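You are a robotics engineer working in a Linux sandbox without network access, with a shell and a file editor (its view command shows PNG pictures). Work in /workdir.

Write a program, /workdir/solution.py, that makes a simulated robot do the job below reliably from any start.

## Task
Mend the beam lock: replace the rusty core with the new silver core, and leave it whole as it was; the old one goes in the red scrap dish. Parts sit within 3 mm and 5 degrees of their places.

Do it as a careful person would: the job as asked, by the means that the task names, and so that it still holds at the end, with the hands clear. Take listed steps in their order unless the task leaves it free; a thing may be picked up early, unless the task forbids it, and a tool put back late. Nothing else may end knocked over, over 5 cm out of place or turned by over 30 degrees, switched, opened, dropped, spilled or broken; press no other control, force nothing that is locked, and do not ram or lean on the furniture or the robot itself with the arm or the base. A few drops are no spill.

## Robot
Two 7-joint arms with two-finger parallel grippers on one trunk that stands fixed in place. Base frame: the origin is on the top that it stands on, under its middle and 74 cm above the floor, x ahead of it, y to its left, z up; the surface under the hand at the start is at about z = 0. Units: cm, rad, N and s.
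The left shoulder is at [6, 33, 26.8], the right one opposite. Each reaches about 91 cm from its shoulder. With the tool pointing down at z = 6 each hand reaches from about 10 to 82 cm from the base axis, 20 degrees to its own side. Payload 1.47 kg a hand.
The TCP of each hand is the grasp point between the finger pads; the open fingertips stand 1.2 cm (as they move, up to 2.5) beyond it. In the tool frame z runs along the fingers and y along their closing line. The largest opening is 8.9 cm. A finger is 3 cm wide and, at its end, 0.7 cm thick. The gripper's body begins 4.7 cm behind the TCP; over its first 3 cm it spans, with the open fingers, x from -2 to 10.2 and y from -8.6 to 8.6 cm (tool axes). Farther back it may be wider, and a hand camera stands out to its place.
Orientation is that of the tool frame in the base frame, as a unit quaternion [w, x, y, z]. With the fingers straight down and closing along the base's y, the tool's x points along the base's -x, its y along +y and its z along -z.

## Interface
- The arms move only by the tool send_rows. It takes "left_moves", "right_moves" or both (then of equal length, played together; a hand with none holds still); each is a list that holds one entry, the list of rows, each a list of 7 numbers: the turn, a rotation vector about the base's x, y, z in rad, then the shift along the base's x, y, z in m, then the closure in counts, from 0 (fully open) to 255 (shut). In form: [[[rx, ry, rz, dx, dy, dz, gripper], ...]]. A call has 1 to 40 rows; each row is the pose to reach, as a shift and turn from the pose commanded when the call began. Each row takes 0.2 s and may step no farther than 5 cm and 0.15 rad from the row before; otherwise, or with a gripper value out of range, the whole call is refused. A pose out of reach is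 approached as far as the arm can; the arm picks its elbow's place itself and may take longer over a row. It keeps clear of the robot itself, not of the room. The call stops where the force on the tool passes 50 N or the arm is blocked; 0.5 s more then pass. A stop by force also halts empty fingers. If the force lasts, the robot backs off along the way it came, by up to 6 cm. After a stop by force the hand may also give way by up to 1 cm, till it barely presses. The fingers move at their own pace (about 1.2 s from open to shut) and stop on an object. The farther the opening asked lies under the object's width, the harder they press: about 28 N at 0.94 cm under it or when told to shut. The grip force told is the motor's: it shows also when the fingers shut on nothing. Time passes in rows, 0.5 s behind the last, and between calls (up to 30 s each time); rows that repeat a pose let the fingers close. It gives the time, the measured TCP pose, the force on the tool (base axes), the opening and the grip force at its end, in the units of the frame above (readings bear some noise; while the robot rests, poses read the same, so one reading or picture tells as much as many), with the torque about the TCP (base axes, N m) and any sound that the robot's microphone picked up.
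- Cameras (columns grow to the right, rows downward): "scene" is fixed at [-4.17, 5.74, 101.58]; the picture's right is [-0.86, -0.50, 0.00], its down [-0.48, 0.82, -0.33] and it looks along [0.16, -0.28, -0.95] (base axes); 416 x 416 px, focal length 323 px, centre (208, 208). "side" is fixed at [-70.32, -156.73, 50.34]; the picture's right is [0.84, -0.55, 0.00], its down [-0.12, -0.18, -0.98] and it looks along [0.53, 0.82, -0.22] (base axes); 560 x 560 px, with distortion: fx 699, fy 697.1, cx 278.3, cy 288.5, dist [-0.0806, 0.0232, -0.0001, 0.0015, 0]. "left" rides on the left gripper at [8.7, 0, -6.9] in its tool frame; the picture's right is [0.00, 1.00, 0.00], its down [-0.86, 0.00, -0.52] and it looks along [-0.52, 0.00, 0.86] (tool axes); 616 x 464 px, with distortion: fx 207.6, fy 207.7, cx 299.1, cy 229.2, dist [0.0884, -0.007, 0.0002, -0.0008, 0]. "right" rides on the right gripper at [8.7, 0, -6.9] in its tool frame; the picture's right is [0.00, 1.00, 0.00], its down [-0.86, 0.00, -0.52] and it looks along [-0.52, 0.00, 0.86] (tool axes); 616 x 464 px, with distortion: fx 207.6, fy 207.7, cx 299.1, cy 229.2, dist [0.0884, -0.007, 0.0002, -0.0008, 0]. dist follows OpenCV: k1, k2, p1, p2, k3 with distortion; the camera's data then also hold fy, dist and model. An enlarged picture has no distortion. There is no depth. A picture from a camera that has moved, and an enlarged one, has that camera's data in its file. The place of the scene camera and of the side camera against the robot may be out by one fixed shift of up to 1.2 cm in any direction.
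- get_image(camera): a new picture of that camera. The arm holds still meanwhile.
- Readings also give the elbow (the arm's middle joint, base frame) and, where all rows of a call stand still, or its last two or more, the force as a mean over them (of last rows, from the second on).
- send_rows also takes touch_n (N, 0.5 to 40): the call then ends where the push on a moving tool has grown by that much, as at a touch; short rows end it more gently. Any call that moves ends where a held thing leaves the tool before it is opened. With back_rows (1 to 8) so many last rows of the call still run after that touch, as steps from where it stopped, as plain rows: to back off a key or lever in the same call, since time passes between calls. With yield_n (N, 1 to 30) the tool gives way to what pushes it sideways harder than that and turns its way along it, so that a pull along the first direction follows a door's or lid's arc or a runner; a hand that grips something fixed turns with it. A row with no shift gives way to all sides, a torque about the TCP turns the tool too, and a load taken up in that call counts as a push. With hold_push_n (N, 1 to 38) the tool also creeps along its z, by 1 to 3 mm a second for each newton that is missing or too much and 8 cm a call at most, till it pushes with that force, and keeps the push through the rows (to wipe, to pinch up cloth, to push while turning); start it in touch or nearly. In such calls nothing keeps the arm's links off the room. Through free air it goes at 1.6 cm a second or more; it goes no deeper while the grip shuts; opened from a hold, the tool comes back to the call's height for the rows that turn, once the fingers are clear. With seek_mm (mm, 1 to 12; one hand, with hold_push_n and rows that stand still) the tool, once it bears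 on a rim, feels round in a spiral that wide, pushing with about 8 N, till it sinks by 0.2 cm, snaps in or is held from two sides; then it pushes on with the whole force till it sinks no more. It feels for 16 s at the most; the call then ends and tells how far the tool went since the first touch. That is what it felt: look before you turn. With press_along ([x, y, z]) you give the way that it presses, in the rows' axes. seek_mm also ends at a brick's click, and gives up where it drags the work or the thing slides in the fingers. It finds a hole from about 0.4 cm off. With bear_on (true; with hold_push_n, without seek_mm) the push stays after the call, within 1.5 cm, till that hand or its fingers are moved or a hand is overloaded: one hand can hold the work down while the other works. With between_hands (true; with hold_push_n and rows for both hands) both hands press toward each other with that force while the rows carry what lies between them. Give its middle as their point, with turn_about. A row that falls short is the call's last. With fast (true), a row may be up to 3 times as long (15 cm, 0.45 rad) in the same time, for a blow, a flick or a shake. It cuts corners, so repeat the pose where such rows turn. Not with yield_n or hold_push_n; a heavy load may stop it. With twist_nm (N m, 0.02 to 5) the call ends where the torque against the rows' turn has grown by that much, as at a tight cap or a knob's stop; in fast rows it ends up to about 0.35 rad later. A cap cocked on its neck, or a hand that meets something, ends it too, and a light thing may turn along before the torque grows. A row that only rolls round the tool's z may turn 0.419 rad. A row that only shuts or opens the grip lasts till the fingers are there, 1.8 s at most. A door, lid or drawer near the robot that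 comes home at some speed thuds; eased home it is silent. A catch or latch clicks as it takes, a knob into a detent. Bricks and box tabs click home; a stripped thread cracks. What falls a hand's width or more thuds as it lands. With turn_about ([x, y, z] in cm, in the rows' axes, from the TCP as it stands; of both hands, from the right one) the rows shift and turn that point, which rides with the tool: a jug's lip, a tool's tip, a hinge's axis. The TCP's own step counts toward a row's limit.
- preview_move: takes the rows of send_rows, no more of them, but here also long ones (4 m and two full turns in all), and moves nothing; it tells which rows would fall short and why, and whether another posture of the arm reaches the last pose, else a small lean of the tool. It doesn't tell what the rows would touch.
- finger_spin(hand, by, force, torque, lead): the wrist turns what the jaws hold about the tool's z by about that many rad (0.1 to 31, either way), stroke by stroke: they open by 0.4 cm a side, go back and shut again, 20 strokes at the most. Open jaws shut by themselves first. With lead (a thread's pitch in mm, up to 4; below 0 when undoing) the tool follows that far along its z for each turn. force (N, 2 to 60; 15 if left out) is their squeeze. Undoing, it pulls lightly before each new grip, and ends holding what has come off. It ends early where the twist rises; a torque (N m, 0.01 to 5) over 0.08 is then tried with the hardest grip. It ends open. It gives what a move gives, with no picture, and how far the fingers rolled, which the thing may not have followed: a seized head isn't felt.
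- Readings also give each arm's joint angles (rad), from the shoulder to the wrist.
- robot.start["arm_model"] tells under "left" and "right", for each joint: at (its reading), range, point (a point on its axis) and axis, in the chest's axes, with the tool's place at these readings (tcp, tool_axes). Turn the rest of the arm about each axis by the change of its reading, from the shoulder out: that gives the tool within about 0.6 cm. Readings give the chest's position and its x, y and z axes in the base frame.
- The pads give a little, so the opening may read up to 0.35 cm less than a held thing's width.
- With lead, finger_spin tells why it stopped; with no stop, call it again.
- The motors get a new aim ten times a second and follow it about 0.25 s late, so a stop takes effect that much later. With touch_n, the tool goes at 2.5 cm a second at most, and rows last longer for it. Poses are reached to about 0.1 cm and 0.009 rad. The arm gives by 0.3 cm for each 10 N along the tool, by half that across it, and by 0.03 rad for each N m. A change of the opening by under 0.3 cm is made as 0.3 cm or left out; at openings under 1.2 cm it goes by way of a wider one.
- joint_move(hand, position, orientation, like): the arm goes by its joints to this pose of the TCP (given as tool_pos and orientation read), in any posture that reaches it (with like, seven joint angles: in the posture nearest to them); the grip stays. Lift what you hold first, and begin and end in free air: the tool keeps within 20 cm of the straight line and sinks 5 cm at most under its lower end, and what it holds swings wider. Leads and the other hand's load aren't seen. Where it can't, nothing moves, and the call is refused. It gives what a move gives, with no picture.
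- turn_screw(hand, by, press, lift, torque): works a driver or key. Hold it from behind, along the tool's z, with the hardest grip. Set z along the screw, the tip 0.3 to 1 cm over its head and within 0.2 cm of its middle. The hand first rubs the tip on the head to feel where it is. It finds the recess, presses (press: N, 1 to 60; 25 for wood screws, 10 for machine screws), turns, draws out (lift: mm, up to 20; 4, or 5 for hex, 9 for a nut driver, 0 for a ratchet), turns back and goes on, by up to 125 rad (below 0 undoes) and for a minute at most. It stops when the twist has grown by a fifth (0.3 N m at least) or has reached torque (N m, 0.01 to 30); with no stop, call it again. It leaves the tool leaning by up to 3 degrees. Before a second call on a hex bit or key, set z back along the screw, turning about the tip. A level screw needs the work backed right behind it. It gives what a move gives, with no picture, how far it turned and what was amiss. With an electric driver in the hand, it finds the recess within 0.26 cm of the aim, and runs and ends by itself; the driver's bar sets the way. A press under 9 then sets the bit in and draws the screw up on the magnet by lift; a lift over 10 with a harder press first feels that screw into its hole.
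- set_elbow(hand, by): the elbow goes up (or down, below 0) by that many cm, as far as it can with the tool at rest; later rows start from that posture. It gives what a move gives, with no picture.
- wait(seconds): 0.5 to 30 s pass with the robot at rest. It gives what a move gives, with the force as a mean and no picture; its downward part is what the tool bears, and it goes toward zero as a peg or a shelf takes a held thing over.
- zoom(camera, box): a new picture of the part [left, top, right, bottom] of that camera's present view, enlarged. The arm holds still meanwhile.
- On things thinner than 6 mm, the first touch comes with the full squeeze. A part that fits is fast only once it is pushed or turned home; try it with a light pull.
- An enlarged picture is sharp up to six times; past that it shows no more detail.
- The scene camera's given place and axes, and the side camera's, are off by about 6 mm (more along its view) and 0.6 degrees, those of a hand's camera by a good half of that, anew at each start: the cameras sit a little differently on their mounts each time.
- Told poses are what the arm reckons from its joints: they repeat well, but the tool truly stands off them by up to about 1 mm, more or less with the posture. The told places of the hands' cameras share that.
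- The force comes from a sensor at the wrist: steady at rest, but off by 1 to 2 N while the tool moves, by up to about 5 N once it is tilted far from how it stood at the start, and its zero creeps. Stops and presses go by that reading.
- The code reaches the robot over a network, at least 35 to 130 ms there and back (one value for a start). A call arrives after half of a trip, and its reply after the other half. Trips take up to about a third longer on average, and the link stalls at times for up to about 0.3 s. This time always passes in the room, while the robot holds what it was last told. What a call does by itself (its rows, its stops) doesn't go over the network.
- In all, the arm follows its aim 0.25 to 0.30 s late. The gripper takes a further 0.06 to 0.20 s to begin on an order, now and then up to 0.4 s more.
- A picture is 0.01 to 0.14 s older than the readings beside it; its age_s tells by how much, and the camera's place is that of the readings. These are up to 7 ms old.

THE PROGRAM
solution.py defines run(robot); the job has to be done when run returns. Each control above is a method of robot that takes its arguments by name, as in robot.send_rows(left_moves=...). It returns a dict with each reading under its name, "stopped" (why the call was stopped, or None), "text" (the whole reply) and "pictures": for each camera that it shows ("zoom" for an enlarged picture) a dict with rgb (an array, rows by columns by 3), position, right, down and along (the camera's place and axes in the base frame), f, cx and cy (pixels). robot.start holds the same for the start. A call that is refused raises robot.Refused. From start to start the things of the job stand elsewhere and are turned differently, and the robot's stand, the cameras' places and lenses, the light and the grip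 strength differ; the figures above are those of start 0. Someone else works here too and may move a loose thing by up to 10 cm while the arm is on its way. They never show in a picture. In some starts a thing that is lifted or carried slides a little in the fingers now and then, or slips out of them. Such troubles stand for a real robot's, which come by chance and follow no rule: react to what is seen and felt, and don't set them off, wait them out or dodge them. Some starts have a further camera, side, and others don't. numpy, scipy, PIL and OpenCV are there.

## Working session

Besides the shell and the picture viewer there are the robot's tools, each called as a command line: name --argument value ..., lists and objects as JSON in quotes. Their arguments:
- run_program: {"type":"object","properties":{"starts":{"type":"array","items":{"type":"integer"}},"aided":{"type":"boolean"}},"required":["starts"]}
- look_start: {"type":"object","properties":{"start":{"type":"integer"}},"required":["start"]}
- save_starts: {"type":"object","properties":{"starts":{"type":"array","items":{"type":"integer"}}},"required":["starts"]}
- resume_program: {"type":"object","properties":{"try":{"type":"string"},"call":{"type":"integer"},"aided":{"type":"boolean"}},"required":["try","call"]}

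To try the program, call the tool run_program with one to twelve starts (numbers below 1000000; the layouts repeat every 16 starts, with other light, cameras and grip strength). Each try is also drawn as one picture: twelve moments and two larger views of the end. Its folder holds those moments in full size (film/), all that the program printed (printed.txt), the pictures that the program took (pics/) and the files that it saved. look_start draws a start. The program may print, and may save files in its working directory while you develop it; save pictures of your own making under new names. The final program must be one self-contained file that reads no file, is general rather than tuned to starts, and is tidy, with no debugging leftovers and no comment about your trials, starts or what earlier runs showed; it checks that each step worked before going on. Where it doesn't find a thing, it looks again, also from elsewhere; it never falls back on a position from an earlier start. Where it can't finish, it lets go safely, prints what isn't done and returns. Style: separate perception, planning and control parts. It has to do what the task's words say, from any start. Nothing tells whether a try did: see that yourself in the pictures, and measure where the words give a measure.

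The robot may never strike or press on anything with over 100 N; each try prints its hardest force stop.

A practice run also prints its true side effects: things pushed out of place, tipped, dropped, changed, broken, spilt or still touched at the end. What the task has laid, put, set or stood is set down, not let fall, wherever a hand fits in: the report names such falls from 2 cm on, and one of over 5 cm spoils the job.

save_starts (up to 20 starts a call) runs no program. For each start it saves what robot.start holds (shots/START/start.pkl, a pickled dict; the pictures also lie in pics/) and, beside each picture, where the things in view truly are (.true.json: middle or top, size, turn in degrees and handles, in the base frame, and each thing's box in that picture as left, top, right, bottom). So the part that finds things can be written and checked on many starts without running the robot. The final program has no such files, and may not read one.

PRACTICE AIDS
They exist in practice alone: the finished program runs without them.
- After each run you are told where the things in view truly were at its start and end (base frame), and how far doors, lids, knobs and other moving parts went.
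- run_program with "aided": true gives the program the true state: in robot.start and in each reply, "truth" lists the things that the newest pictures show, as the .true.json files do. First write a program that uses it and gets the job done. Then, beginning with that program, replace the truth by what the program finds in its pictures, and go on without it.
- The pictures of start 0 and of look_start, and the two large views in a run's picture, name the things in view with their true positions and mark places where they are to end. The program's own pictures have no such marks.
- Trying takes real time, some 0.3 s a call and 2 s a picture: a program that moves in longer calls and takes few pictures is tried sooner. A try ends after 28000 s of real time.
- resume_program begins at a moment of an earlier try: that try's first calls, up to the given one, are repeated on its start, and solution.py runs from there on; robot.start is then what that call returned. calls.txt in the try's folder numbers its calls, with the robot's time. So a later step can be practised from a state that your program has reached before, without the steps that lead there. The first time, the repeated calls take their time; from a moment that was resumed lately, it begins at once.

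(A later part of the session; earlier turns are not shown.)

run_program --starts '[303,304,305,306,307,308,309,310,311,312,313,314]'

```text
start 303: the program crashed; ended at 647 s after 449 calls; force stops 0; side effects: none; picture: runs/048_start303/film.png
truly, at the start (base frame, cm): carrier beam middle [18.4, 6.0, 4.2], turned -77.0 degrees; new silver core middle [19.2, 43.4, 1.8], turned -32.0 degrees; retaining plate middle [18.4, 6.0, 8.1], turned -77.0 degrees; ring pin middle [21.1, 6.6, 8.5], turned -77.0 degrees; blue key middle [18.4, 6.0, 8.8], turned -77.0 degrees; scrap dish top [20.5, -27.7, 0.4], turned -71.0 degrees; beam lock leaflet middle [43.7, 10.8, 13.3], turned -103.0 degrees; core stand middle [18.7, 37.2, 1.2], turned -82.0 degrees
truly, at the end (base frame, cm): carrier beam middle [18.3, 6.0, 4.2], turned -77.0 degrees; new silver core middle [18.3, 6.0, 6.9], turned 105.0 degrees; retaining plate middle [18.3, 6.0, 8.1], turned -77.0 degrees; ring pin middle [21.1, 6.7, 8.5], turned -78.0 degrees; blue key middle [27.4, 37.4, 1.2], turned 12.0 degrees; rusty core middle [20.5, -27.8, 2.0], turned -147.0 degrees; scrap dish top [20.5, -27.7, 0.4], turned -71.0 degrees; beam lock leaflet middle [43.7, 10.8, 13.3], turned -103.0 degrees; core stand middle [18.9, 37.2, 1.2], turned -81.0 degrees; red scrap dish middle [20.5, -27.7, 1.5], turned -71.0 degrees
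 cpu 82
Traceback (most recent call last):
  File "solution.py", line 2330, in run
    try: _run(Spy(robot))
         ~~~~^^^^^^^^^^^^
  File "solution.py", line 2282, in run
    undone, trouble = Job(robot).do()
                      ~~~~~~~~~~~~~^^
  File "solution.py", line 1841, in do
    self.attempt(step)
    ~~~~~~~~~~~~^^^^^^
  File "solution.py", line 1859, in attempt
    return step()
  File "solution.py", line 1832, in <lambda>
    ("fit the key", lambda: self.fit(scene.key)),
                            ~~~~~~~~^^^^^^^^^^^
  File "solution.py", line 2016, in fit
    hand = self.fetch(part, [socket.base.pose @ seat for seat in socket.seats], True)
  File "solution.py", line 2046, in fetch
    self.pick_up(part, by_its_head)
    ~~~~~~~~~~~~^^^^^^^^^^^^^^^^^^^
  File "solution.py", line 2069, in pick_up
    plan = self.planner.loose_grip(part, to_hand_over)
  File "solution.py", line 1417, in loose_grip
    for tool, width, hold, risk in self.loose_grips(part):
                                   ~~~~~~~~~~~~~~~~^^^^^^
  File "solution.py", line 1400, in loose_grips
    height = max(heights.min() + 0.1, near.min() - 0.2, near.max() - depth) + higher
                                      ~~~~~~~~^^
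ValueError: zero-size array to reduction operation minimum which has no identity

start 304: the program ran to its end; ended at 713 s after 532 calls; force stops 0; side effects: none; picture: runs/048_start304/film.png
truly, at the start (base frame, cm): carrier beam middle [23.3, -23.7, 4.2], turned -94.0 degrees; new silver core middle [19.4, 15.7, 0.9], turned 140.0 degrees; retaining plate middle [23.3, -23.7, 8.1], turned -94.0 degrees; ring pin middle [26.1, -23.9, 8.5], turned -94.0 degrees; blue key middle [23.3, -23.7, 8.8], turned -94.0 degrees; rusty core middle [23.3, -23.7, 6.9], turned -94.0 degrees; scrap dish top [15.0, -55.0, 0.4], turned -97.0 degrees; beam lock leaflet middle [45.4, -29.0, 13.3], turned -102.0 degrees; core stand middle [19.2, 6.6, 1.2], turned -100.0 degrees; red scrap dish middle [15.0, -55.0, 1.5], turned -97.0 degrees
truly, at the end (base frame, cm): carrier beam middle [23.3, -23.6, 4.2], turned -94.0 degrees; new silver core middle [23.3, -23.6, 6.9], turned 86.0 degrees; retaining plate middle [23.3, -23.6, 8.1], turned -94.0 degrees; ring pin middle [26.1, -23.8, 8.5], turned -94.0 degrees; blue key middle [23.3, -23.6, 8.9], turned -95.0 degrees; rusty core middle [15.1, -54.9, 2.0], turned 170.0 degrees; scrap dish top [15.0, -55.0, 0.4], turned -97.0 degrees; beam lock leaflet middle [45.4, -29.0, 13.3], turned -102.0 degrees
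The new core is in the lock, the lock is whole again, and the rusty core is in the scrap dish.
 cpu 89

start 305: the program ran to its end; ended at 968 s after 649 calls; force stops 1, the hardest at 59 N; side effects: none; picture: runs/048_start305/film.png
truly, at the start (base frame, cm): carrier beam middle [20.5, 17.7, 4.2], turned -96.0 degrees; new silver core middle [25.8, 54.3, 0.9], turned -13.0 degrees; retaining plate middle [20.5, 17.7, 8.1], turned -96.0 degrees; ring pin middle [23.3, 17.4, 8.5], turned -96.0 degrees; blue key middle [20.5, 17.7, 8.8], turned -96.0 degrees; rusty core middle [20.5, 17.7, 6.9], turned -96.0 degrees; scrap dish top [12.8, -15.1, 0.4], turned -87.0 degrees; beam lock leaflet middle [41.9, 21.6, 13.3], turned -83.0 degrees; core stand middle [19.8, 46.5, 1.2], turned -88.0 degrees
truly, at the end (base frame, cm): carrier beam middle [20.5, 17.7, 4.2], turned -96.0 degrees; new silver core middle [20.5, 17.7, 6.9], turned 83.0 degrees; retaining plate middle [20.5, 17.7, 8.1], turned -96.0 degrees; ring pin middle [23.3, 17.4, 8.5], turned 84.0 degrees; blue key middle [20.5, 17.7, 8.8], turned -95.0 degrees; rusty core middle [12.9, -15.1, 2.0], turned 87.0 degrees; scrap dish top [12.8, -15.1, 0.4], turned -87.0 degrees; beam lock leaflet middle [41.9, 21.6, 13.3], turned -83.0 degrees; green t-shirt middle [31.3, -44.7, 4.1], its own corners (two of the hem, then the upper outer ends) [[44.4, -44.8, 0.3], [29.7, -47.1, 0.2], [41.0, -34.2, 0.1], [39.8, -51.4, 0.1]], the middle of its top edge [18.3, -42.1, 0.8], 13% lying open
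The new core is in the lock, the lock is whole again, and the rusty core is in the scrap dish.
  TROUBLE the ring pin left the fingers
  TROUBLE the ring pin left the fingers
 cpu 133

start 306: the program ran to its end; ended at 783 s after 593 calls; force stops 0; side effects: none; picture: runs/048_start306/film.png
truly, at the start (base frame, cm): carrier beam middle [21.2, -21.8, 4.2], turned -89.0 degrees; new silver core middle [19.9, 16.1, 0.8], turned 22.0 degrees; retaining plate middle [21.2, -21.8, 8.1], turned -89.0 degrees; ring pin middle [24.0, -21.8, 8.5], turned -89.0 degrees; blue key middle [21.2, -21.8, 8.8], turned -89.0 degrees; rusty core middle [21.2, -21.8, 6.9], turned -89.0 degrees; scrap dish top [18.3, -55.3, 0.4], turned -96.0 degrees; beam lock leaflet middle [44.5, -24.3, 13.3], turned -94.0 degrees; core stand middle [18.6, 7.4, 1.2], turned -81.0 degrees; red scrap dish middle [18.3, -55.3, 1.5], turned -96.0 degrees
truly, at the end (base frame, cm): carrier beam middle [21.2, -21.8, 4.2], turned -89.0 degrees; new silver core middle [21.2, -21.8, 6.9], turned 90.0 degrees; retaining plate middle [21.2, -21.8, 8.1], turned -90.0 degrees; ring pin middle [24.0, -21.7, 8.5], turned -90.0 degrees; blue key middle [21.2, -21.7, 8.8], turned -89.0 degrees; rusty core middle [18.5, -55.3, 2.0], turned 175.0 degrees; scrap dish top [18.3, -55.3, 0.4], turned -96.0 degrees; beam lock leaflet middle [44.5, -24.3, 13.3], turned -94.0 degrees
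The new core is in the lock, the lock is whole again, and the rusty core is in the scrap dish.
 cpu 72

start 307: the program ran to its end; ended at 6827 s after 3749 calls; force stops 0; side effects: none; picture: runs/048_start307/film.png
truly, at the start (base frame, cm): carrier beam middle [23.5, -13.8, 4.2], turned -81.0 degrees; new silver core middle [26.5, 28.1, 0.9], turned -83.0 degrees; retaining plate middle [23.5, -13.8, 8.1], turned -81.0 degrees; ring pin middle [26.3, -13.4, 8.5], turned -81.0 degrees; blue key middle [23.5, -13.8, 8.8], turned -81.0 degrees; rusty core middle [23.5, -13.8, 6.9], turned -81.0 degrees; scrap dish top [17.3, -47.2, 0.4], turned -112.0 degrees; beam lock leaflet middle [43.8, -11.5, 13.3], turned -88.0 degrees; red scrap dish middle [17.3, -47.2, 1.5], turned -112.0 degrees; green t-shirt middle [31.3, -74.7, 4.1], its own corners (two of the hem, then the upper outer ends) [[44.4, -74.8, 0.3], [29.7, -77.1, 0.2], [40.9, -64.2, 0.1], [39.8, -81.4, 0.1]], the middle of its top edge [18.2, -72.1, 0.8], 13% lying open; core stand middle [20.5, 18.2, 1.2], turned -114.0 degrees
truly, at the end (base frame, cm): carrier beam middle [23.5, -13.8, 4.2], turned -81.0 degrees; new silver core middle [26.5, 28.1, 0.9], turned -83.0 degrees; retaining plate middle [31.8, 2.2, 4.2], turned 157.0 degrees; ring pin middle [21.8, 13.7, 3.2], turned -115.0 degrees; blue key middle [17.1, 15.6, 3.5], turned -114.0 degrees; rusty core middle [23.5, -13.8, 6.9], turned -81.0 degrees; scrap dish top [17.3, -47.2, 0.4], turned -112.0 degrees; beam lock leaflet middle [43.8, -11.5, 13.3], turned -88.0 degrees
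Stopped because the left arm can't get out of the way. Not done: take the plate off; put the rusty core in the scrap dish; fit the new core; fit the plate; fit the ring pin; fit the key; take the hands away.
  TROUBLE the plate left the fingers
  TROUBLE the plate isn't seen
  TROUBLE the plate isn't seen
  TROUBLE the plate isn't seen
  TROUBLE the plate isn't seen
  TROUBLE the plate isn't seen
  TROUBLE the plate isn't seen
  TROUBLE the plate isn't seen
  TROUBLE the plate isn't seen
  TROUBLE the plate isn't seen
  TROUBLE the plate isn't seen
  TROUBLE the plate isn't seen
  TROUBLE the plate isn't seen
  TROUBLE the plate isn't seen
  TROUBLE the left arm can't get out of the way
  TROUBLE the left arm can't get out of the way
  TROUBLE the left arm can't get out of the way
  TROUBLE the le cpu 3193

start 308: the program ran to its end; ended at 828 s after 621 calls; force stops 0; side effects: none; picture: runs/048_start308/film.png
truly, at the start (base frame, cm): carrier beam middle [13.6, -2.7, 4.2], turned -84.0 degrees; new silver core middle [24.5, 26.8, 1.8], turned -15.0 degrees; retaining plate middle [13.6, -2.7, 8.1], turned -84.0 degrees; ring pin middle [16.4, -2.5, 8.5], turned -84.0 degrees; blue key middle [13.6, -2.7, 8.8], turned -84.0 degrees; scrap dish top [18.8, -36.3, 0.4], turned -77.0 degrees; beam lock leaflet middle [43.6, -1.8, 13.3], turned -75.0 degrees; core stand middle [20.9, 28.7, 1.2], turned -95.0 degrees
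truly, at the end (base frame, cm): carrier beam middle [13.6, -2.7, 4.2], turned -84.0 degrees; new silver core middle [13.6, -2.7, 6.9], turned 97.0 degrees; retaining plate middle [13.6, -2.7, 8.1], turned -84.0 degrees; ring pin middle [16.4, -2.4, 8.5], turned -85.0 degrees; blue key middle [13.6, -2.8, 8.8], turned -85.0 degrees; rusty core middle [18.8, -35.9, 2.0], turned -161.0 degrees; scrap dish top [18.8, -36.3, 0.4], turned -77.0 degrees
The new core is in the lock, the lock is whole again, and the rusty core is in the scrap dish.
  TROUBLE the ring pin left the fingers
 cpu 98

start 309: the program ran to its end; ended at 867 s after 656 calls; force stops 0; side effects: none; picture: runs/048_start309/film.png
truly, at the start (base frame, cm): carrier beam middle [20.7, 15.1, 4.2], turned -97.0 degrees; new silver core middle [24.1, 49.7, 0.8], turned 11.0 degrees; retaining plate middle [20.7, 15.1, 8.1], turned -97.0 degrees; ring pin middle [23.5, 14.7, 8.5], turned -97.0 degrees; blue key middle [20.7, 15.1, 8.8], turned -97.0 degrees; rusty core middle [20.7, 15.1, 6.9], turned -97.0 degrees; scrap dish top [21.5, -17.4, 0.4], turned -59.0 degrees; beam lock leaflet middle [44.9, 20.6, 13.3], turned -91.0 degrees; core stand middle [17.6, 49.3, 1.2], turned -95.0 degrees; red scrap dish middle [21.5, -17.4, 1.5], turned -59.0 degrees
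truly, at the end (base frame, cm): carrier beam middle [20.7, 15.1, 4.2], turned -97.0 degrees; new silver core middle [20.7, 15.1, 6.9], turned 83.0 degrees; retaining plate middle [20.7, 15.1, 8.1], turned -97.0 degrees; ring pin middle [23.5, 14.7, 8.5], turned -97.0 degrees; blue key middle [20.7, 15.0, 8.8], turned -97.0 degrees; rusty core middle [21.4, -17.6, 2.0], turned -156.0 degrees; scrap dish top [21.5, -17.4, 0.4], turned -59.0 degrees; beam lock leaflet middle [44.9, 20.6, 13.3], turned -91.0 degrees; green t-shirt middle [31.2, -44.7, 4.0], its own corners (two of the hem, then the upper outer ends) [[44.4, -44.8, 0.3], [29.7, -47.1, 0.2], [40.8, -33.9, 0.2], [39.8, -51.4, 0.1]], the middle of its top edge [18.2, -42.1, 0.8], 13% lying open
The new core is in the lock, the lock is whole again, and the rusty core is in the scrap dish.
  TROUBLE the plate left the fingers
 cpu 96

start 310: the program ran to its end; ended at 680 s after 490 calls; force stops 0; side effects: none; picture: runs/048_start310/film.png
truly, at the start (base frame, cm): carrier beam middle [14.5, -4.4, 4.2], turned -96.0 degrees; new silver core middle [28.3, 28.3, 0.8], turned -41.0 degrees; retaining plate middle [14.5, -4.4, 8.1], turned -96.0 degrees; ring pin middle [17.3, -4.7, 8.5], turned -96.0 degrees; blue key middle [14.5, -4.4, 8.8], turned -96.0 degrees; scrap dish top [18.4, -35.0, 0.4], turned -100.0 degrees; beam lock leaflet middle [42.6, -7.1, 13.3], turned -93.0 degrees
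truly, at the end (base frame, cm): carrier beam middle [14.5, -4.4, 4.2], turned -96.0 degrees; new silver core middle [14.5, -4.4, 6.9], turned -96.0 degrees; retaining plate middle [14.5, -4.4, 8.1], turned -96.0 degrees; ring pin middle [17.3, -4.7, 8.5], turned -97.0 degrees; blue key middle [14.5, -4.5, 8.8], turned -96.0 degrees; scrap dish top [18.4, -35.0, 0.4], turned -100.0 degrees; beam lock leaflet middle [42.6, -7.1, 13.3], turned -93.0 degrees
The new core is in the lock, the lock is whole again, and the rusty core is in the scrap dish.
 cpu 94

start 311: the program ran to its end; ended at 669 s after 506 calls; force stops 0; side effects: none; picture: runs/048_start311/film.png
truly, at the start (base frame, cm): carrier beam middle [23.0, -14.8, 4.2], turned -90.0 degrees; new silver core middle [19.4, 20.5, 1.8], turned -18.0 degrees; retaining plate middle [23.0, -14.8, 8.1], turned -90.0 degrees; ring pin middle [25.8, -14.8, 8.5], turned -90.0 degrees; blue key middle [23.0, -14.8, 8.8], turned -90.0 degrees; rusty core middle [23.0, -14.8, 6.9], turned -90.0 degrees; scrap dish top [17.1, -46.2, 0.4], turned -80.0 degrees; beam lock leaflet middle [45.7, -17.7, 13.3], turned -94.0 degrees; green t-shirt middle [31.3, -74.7, 4.1], its own corners (two of the hem, then the upper outer ends) [[44.4, -74.8, 0.3], [29.7, -77.1, 0.2], [40.9, -64.2, 0.1], [39.8, -81.4, 0.1]], the middle of its top edge [18.2, -72.1, 0.8], 13% lying open; red scrap dish middle [17.1, -46.2, 1.5], turned -80.0 degrees; core stand middle [17.3, 14.6, 1.2], turned -86.0 degrees
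truly, at the end (base frame, cm): carrier beam middle [23.0, -14.8, 4.2], turned -90.0 degrees; new silver core middle [23.0, -14.8, 6.9], turned -90.0 degrees; retaining plate middle [23.0, -14.8, 8.1], turned -91.0 degrees; ring pin middle [25.8, -14.8, 8.5], turned -90.0 degrees; blue key middle [23.0, -14.8, 8.8], turned -89.0 degrees; rusty core middle [17.1, -46.4, 2.0], turned 100.0 degrees; scrap dish top [17.1, -46.2, 0.4], turned -80.0 degrees; beam lock leaflet middle [45.7, -17.7, 13.3], turned -94.0 degrees
The new core is in the lock, the lock is whole again, and the rusty core is in the scrap dish.
 cpu 78

start 312: the program ran to its end; ended at 704 s after 518 calls; force stops 0; side effects: none; picture: runs/048_start312/film.png
truly, at the start (base frame, cm): carrier beam middle [24.5, -13.6, 4.2], turned -88.0 degrees; new silver core middle [26.2, 21.5, 0.9], turned 129.0 degrees; retaining plate middle [24.5, -13.6, 8.1], turned -88.0 degrees; ring pin middle [27.3, -13.5, 8.5], turned -88.0 degrees; blue key middle [24.5, -13.6, 8.8], turned -88.0 degrees; rusty core middle [24.5, -13.6, 6.9], turned -88.0 degrees; scrap dish top [20.0, -44.1, 0.4], turned -98.0 degrees; beam lock leaflet middle [45.5, -9.2, 13.3], turned -88.0 degrees; red scrap dish middle [20.0, -44.1, 1.5], turned -98.0 degrees; core stand middle [20.5, 16.1, 1.2], turned -77.0 degrees; green t-shirt middle [31.3, -74.7, 4.1], its own corners (two of the hem, then the upper outer ends) [[44.4, -74.8, 0.3], [29.7, -77.1, 0.2], [41.0, -64.2, 0.1], [39.8, -81.4, 0.1]], the middle of its top edge [18.3, -72.1, 0.8], 13% lying open
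truly, at the end (base frame, cm): carrier beam middle [24.5, -13.6, 4.2], turned -88.0 degrees; new silver core middle [24.5, -13.6, 6.9], turned -88.0 degrees; retaining plate middle [24.5, -13.6, 8.1], turned -88.0 degrees; ring pin middle [27.3, -13.5, 8.5], turned -87.0 degrees; blue key middle [24.5, -13.5, 8.8], turned -87.0 degrees; rusty core middle [20.1, -44.1, 2.0], turned 174.0 degrees; scrap dish top [20.0, -44.1, 0.4], turned -98.0 degrees; beam lock leaflet middle [45.5, -9.2, 13.3], turned -88.0 degrees
The new core is in the lock, the lock is whole again, and the rusty core is in the scrap dish.
 cpu 75

start 313: the program ran to its end; ended at 3837 s after 2378 calls; force stops 0; side effects: none; picture: runs/048_start313/film.png
truly, at the start (base frame, cm): carrier beam middle [16.5, -4.7, 4.2], turned -90.0 degrees; new silver core middle [18.1, 36.3, 0.9], turned -94.0 degrees; retaining plate middle [16.5, -4.7, 8.1], turned -90.0 degrees; ring pin middle [19.3, -4.7, 8.5], turned -90.0 degrees; blue key middle [16.5, -4.7, 8.8], turned -90.0 degrees; rusty core middle [16.5, -4.7, 6.9], turned -90.0 degrees; scrap dish top [20.6, -33.5, 0.4], turned -96.0 degrees; green t-shirt middle [31.3, -64.7, 4.1], its own corners (two of the hem, then the upper outer ends) [[44.4, -64.8, 0.3], [29.7, -67.1, 0.2], [40.9, -54.2, 0.1], [39.8, -71.4, 0.1]], the middle of its top edge [18.2, -62.1, 0.8], 13% lying open; beam lock leaflet middle [41.4, 0.9, 13.3], turned -91.0 degrees; core stand middle [20.4, 26.1, 1.2], turned -70.0 degrees; red scrap dish middle [20.6, -33.5, 1.5], turned -96.0 degrees
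truly, at the end (base frame, cm): carrier beam middle [16.5, -4.7, 4.2], turned -90.0 degrees; new silver core middle [16.5, -4.7, 6.9], turned -89.0 degrees; retaining plate middle [16.5, -4.7, 8.1], turned -89.0 degrees; ring pin middle [19.3, -4.6, 8.5], turned -91.0 degrees; blue key middle [16.5, -4.7, 8.8], turned -91.0 degrees; rusty core middle [21.8, -31.8, 2.0], turned -6.0 degrees; scrap dish top [20.6, -33.5, 0.4], turned -96.0 degrees
The new core is in the lock, the lock is whole again, and the rusty core is in the scrap dish.
  TROUBLE the left arm met something at [28.  6. 22.]
  TROUBLE the new core left the fingers
  TROUBLE the new core isn't seen
  TROUBLE the new core isn't seen
  TROUBLE the new core isn't seen
  TROUBLE the left arm finds no way to [74. 55. 17.]
  TROUBLE the new core left the fingers
  TROUBLE the left arm finds no way to [37. 11. 17.]
 cpu 1295

start 314: the simulator could not run this start; take another
```

```bash
cd /workdir; echo; grep -n "TROUBLE" -B9 runs/048_start313/log.txt | grep -v "jm None\|discover" | head -34 | cut -c1-230; echo ==307; grep -n "TROUBLE the plate left" -B8 -A24 runs/048_start307/log.txt | grep -v "jm None\|letters" | cut -c1-150; echo ==310; sed -n '/put the rusty/,/fit the new/p' runs/048_start310/log.txt | grep -v "jm None" | cut -c1-130
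```

```text
91-  pick left 0.88 [1.52 0.15] skew -0.0 lean -1.0 2.22 Hold.END
92-   closing [ 0.02  0.02 -0.01] None
93-   width 1.22
94-   by joints left new core [ 1.71  0.65 -2.33  2.92 -2.5  -0.82  2.02] [ 1.47 -0.54 -0.63  2.87  0.7   0.23  1.75] 0.79
95-   [37] offer r new core 0.71 
96-  both [-0.4 -0.5  0. ] [ 2.3  0.5 -0.6]
97-   [38] hold r new core 0.14 
98-   STOP 278 joint_move stopped (right hand): the held thing left the tool; the commanded pose is now the measured one
99-   jm stopped (right hand): the held thing left the tool; the commanded pose is now the measured one [-0.33 -0.29  0.34  0.35  0.06 -0.32 -0.07]
100:  TROUBLE the left arm met something at [28.  6. 22.]
101:  TROUBLE the new core left the fingers
--
242:  TROUBLE the new core isn't seen
--
396-   by joints left None [ 2.33  0.38 -2.36  1.75  0.03  1.55 -2.59] [ 2.43 -0.31 -2.5   1.36 -0.18  1.53 -1.65] 0.79
399:  TROUBLE the new core isn't seen
--
555:  TROUBLE the new core isn't seen
--
708-   by joints left None [ 2.33  0.38 -2.36  1.75  0.04  1.55 -2.51] [ 2.48 -0.28 -2.36  1.42 -0.2   1.52 -1.45] 0.8
716:  TROUBLE the left arm finds no way to [74. 55. 17.]
--
814-  pick right 0.91 [-0.05 -1.53] skew 0.0 lean -1.0 2.22 Hold.END
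815-   closing [-0.   -0.01 -0.01] None
816-   width 1.22
817-   [548] offer l new core 0.74 
818-  both [ 1.8  2.2 -2.2] [-0.2 -1.6 -0.6]
819-   [549] hold l new core 0.72 
820-   slid [ 0.09 -0.01 -0.01] [0. 0. 0.]
821-   STOP 1755 send_rows stopped in row 7 (left hand): the held thing left the tool; the commanded pose is now the measured one
822-   rows stopped in row 7 (left hand): the held thing left the tool; the commanded pose is now the measured one []
823:  TROUBLE the new core left the fingers
--
899-   by joints left None [ 1.99  0.89 -2.34  2.09  0.6   1.72  2.68] [ 0.96 -0.23 -0.34  2.44 -0.09  0.91 -2.45] 0.84
==307
73-   by joints left None [ 0.57 -0.7   0.35  2.92  0.28  0.91 -1.33] [ 1.12  0.17  0.1   2.03 -0.02  0.94 -1.76] 0.84
74-   [37] locate l beam lock 0.84 
75-   closing [ 0.02 -0.02 -0.01] None
76-   width 3.4
77-  pulled plate left [-0.4  0.4 -0.6] pop
78-   by joints left plate [ 1.05  0.17  0.17  2.04 -0.04  0.94 -1.75] [ 1.59  0.75 -1.54  2.23 -2.26 -1.08 -0.3 ] 0.84
79-   STOP 213 joint_move stopped (left hand): the held thing left the tool; the commanded pose is now the measured one
80-   jm stopped (left hand): the held thing left the tool; the commanded pose is now the measured one [-0.02 -0.07  0.08  0.01  0.06  0.13 -0.04]
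81:  TROUBLE the plate left the fingers
83-   [39] discover 0.58  l plate 0.44 
85-   [39] discover 0.58  l plate 0.43 
87-   [39] discover 0.57  l plate 0.42 
89-   [39] discover 0.57  l plate 0.45 
91-   [39] discover 0.57  l plate 0.42 
93-   [39] discover 0.57  l plate 0.45 
94-   [41] resolve l plate 0 
95-   [42] resolve l plate 0 
97-   [44] discover 0.55  r plate 0.34 
99-   [44] discover 0.55  r plate 0.31 
101-   [45] discover 0.54  r plate 0.17 
103-   [46] discover 0.62 lean r plate 0.33 
105-   [46] discover 0.62 lean r plate 0.34 
==310
put the rusty core in the scrap dish
   [29] locate l beam lock 0.73 
   closing [0.04 0.05 0.02] None
   width 1.5
  pulled rusty core left [ 0.2  1.5 -0.3] pop
   by joints left rusty core [ 1.61 -0.21 -0.26  2.46 -0.07  0.89  1.3 ] [ 1.18  0.85  0.33  1.1  -0.26  1.23 -0.37] 0.44
   [30] locate l scrap dish 0.86 
  set down rusty core [-0.02 -0.01  0.  ]
   [32] discover 0.65  l rusty core 0.33 
   [32] discover 0.63  l rusty core 0.33 
   [32] discover 0.94  l rusty core 0.87 
   by joints left None [ 1.18  0.84  0.34  1.08 -0.27  1.25 -0.37] [ 1.29  0.56  0.05  1.43 -0.03  1.15  1.35] 0.81
   [33] resolve l rusty core 0.68 
   [34] resolve l rusty core 0.68 
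   by joints left None [ 1.47  0.57 -0.19  1.43  0.11  1.15  2.77] [ 1.37  0.61 -0.02  1.3   0.01  1.23  1.35] 0.73
   [35] locate l scrap dish 0.85 
fit the new core
```

```bash
cd /workdir; ls; ls src dev; wc -l src/*; ls runs | tail -20; df -h . | tail -1
```

```text
dev
log.txt
pics
replies.txt
runs
shots
solution.py
src
src_024
src_031
src_033
src_041
src_043
src_047
start0
dev:
aid.py
aid2.py
base.py
build.sh
bx.py
bx2.py
cal1.py
cal2.py
cal3.py
carve.py
carve2.py
chk239.py
col.py
col2.py
cores.pkl
delta0L.npy
drop.py
drop2.py
e1.py
e10.py
e11.py
e12.py
e13.py
e14.py
e15.py
e16.py
e2.py
e3.py
e4.py
e5.py
e6.py
e7.py
e8.py
e9.py
ed.py
edge.py
exp_drag.py
exp_flip.py
exp_foot.py
exp_jm.py
exp_pl.py
exp_u.py
final.py
fix5.py
force.py
hook.py
jm.py
jm2.pkl
jm2.py
jm3.py
jm4.py
kin0.py
lay.py
lay2.py
leash.py
lg.sh
lg2.py
lock1.py
log5.pkl
lv.py
m.png
m1.png
m2.png
meet.py
mk_exp.py
mont.py
ov.py
pin1.py
pin2.py
pp.py
pr.py
pr2.py
probe.py
pv.py
reach.py
reach2.py
rest.py
scenes0.png
scenes1.png
show.py
showlog.py
sol_028.py
swing.py
t1.py
t10.py
t2.py
t3.py
t4.py
t5.py
t6.py
t7.py
t8.py
t9.py
tab.py
tune.py
util.py
wall.py
wall2.py
x.py
y.py
z1.py
z2.py

src:
a_head.py
b1_shapes.py
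b2_models.py
b3_scene.py
c_plan.py
d_control.py
e_job.py
    89 src/a_head.py
   256 src/b1_shapes.py
   117 src/b2_models.py
   461 src/b3_scene.py
   595 src/c_plan.py
   278 src/d_control.py
   490 src/e_job.py
  2286 total
043_start4
044_start1
044_start2
044_start6
045_start6
045_start9
046_start2
047_start3
047_start5
048_start303
048_start304
048_start305
048_start306
048_start307
048_start308
048_start309
048_start310
048_start311
048_start312
048_start313
/dev/vda        252G  9.4G   72G  12% /
```

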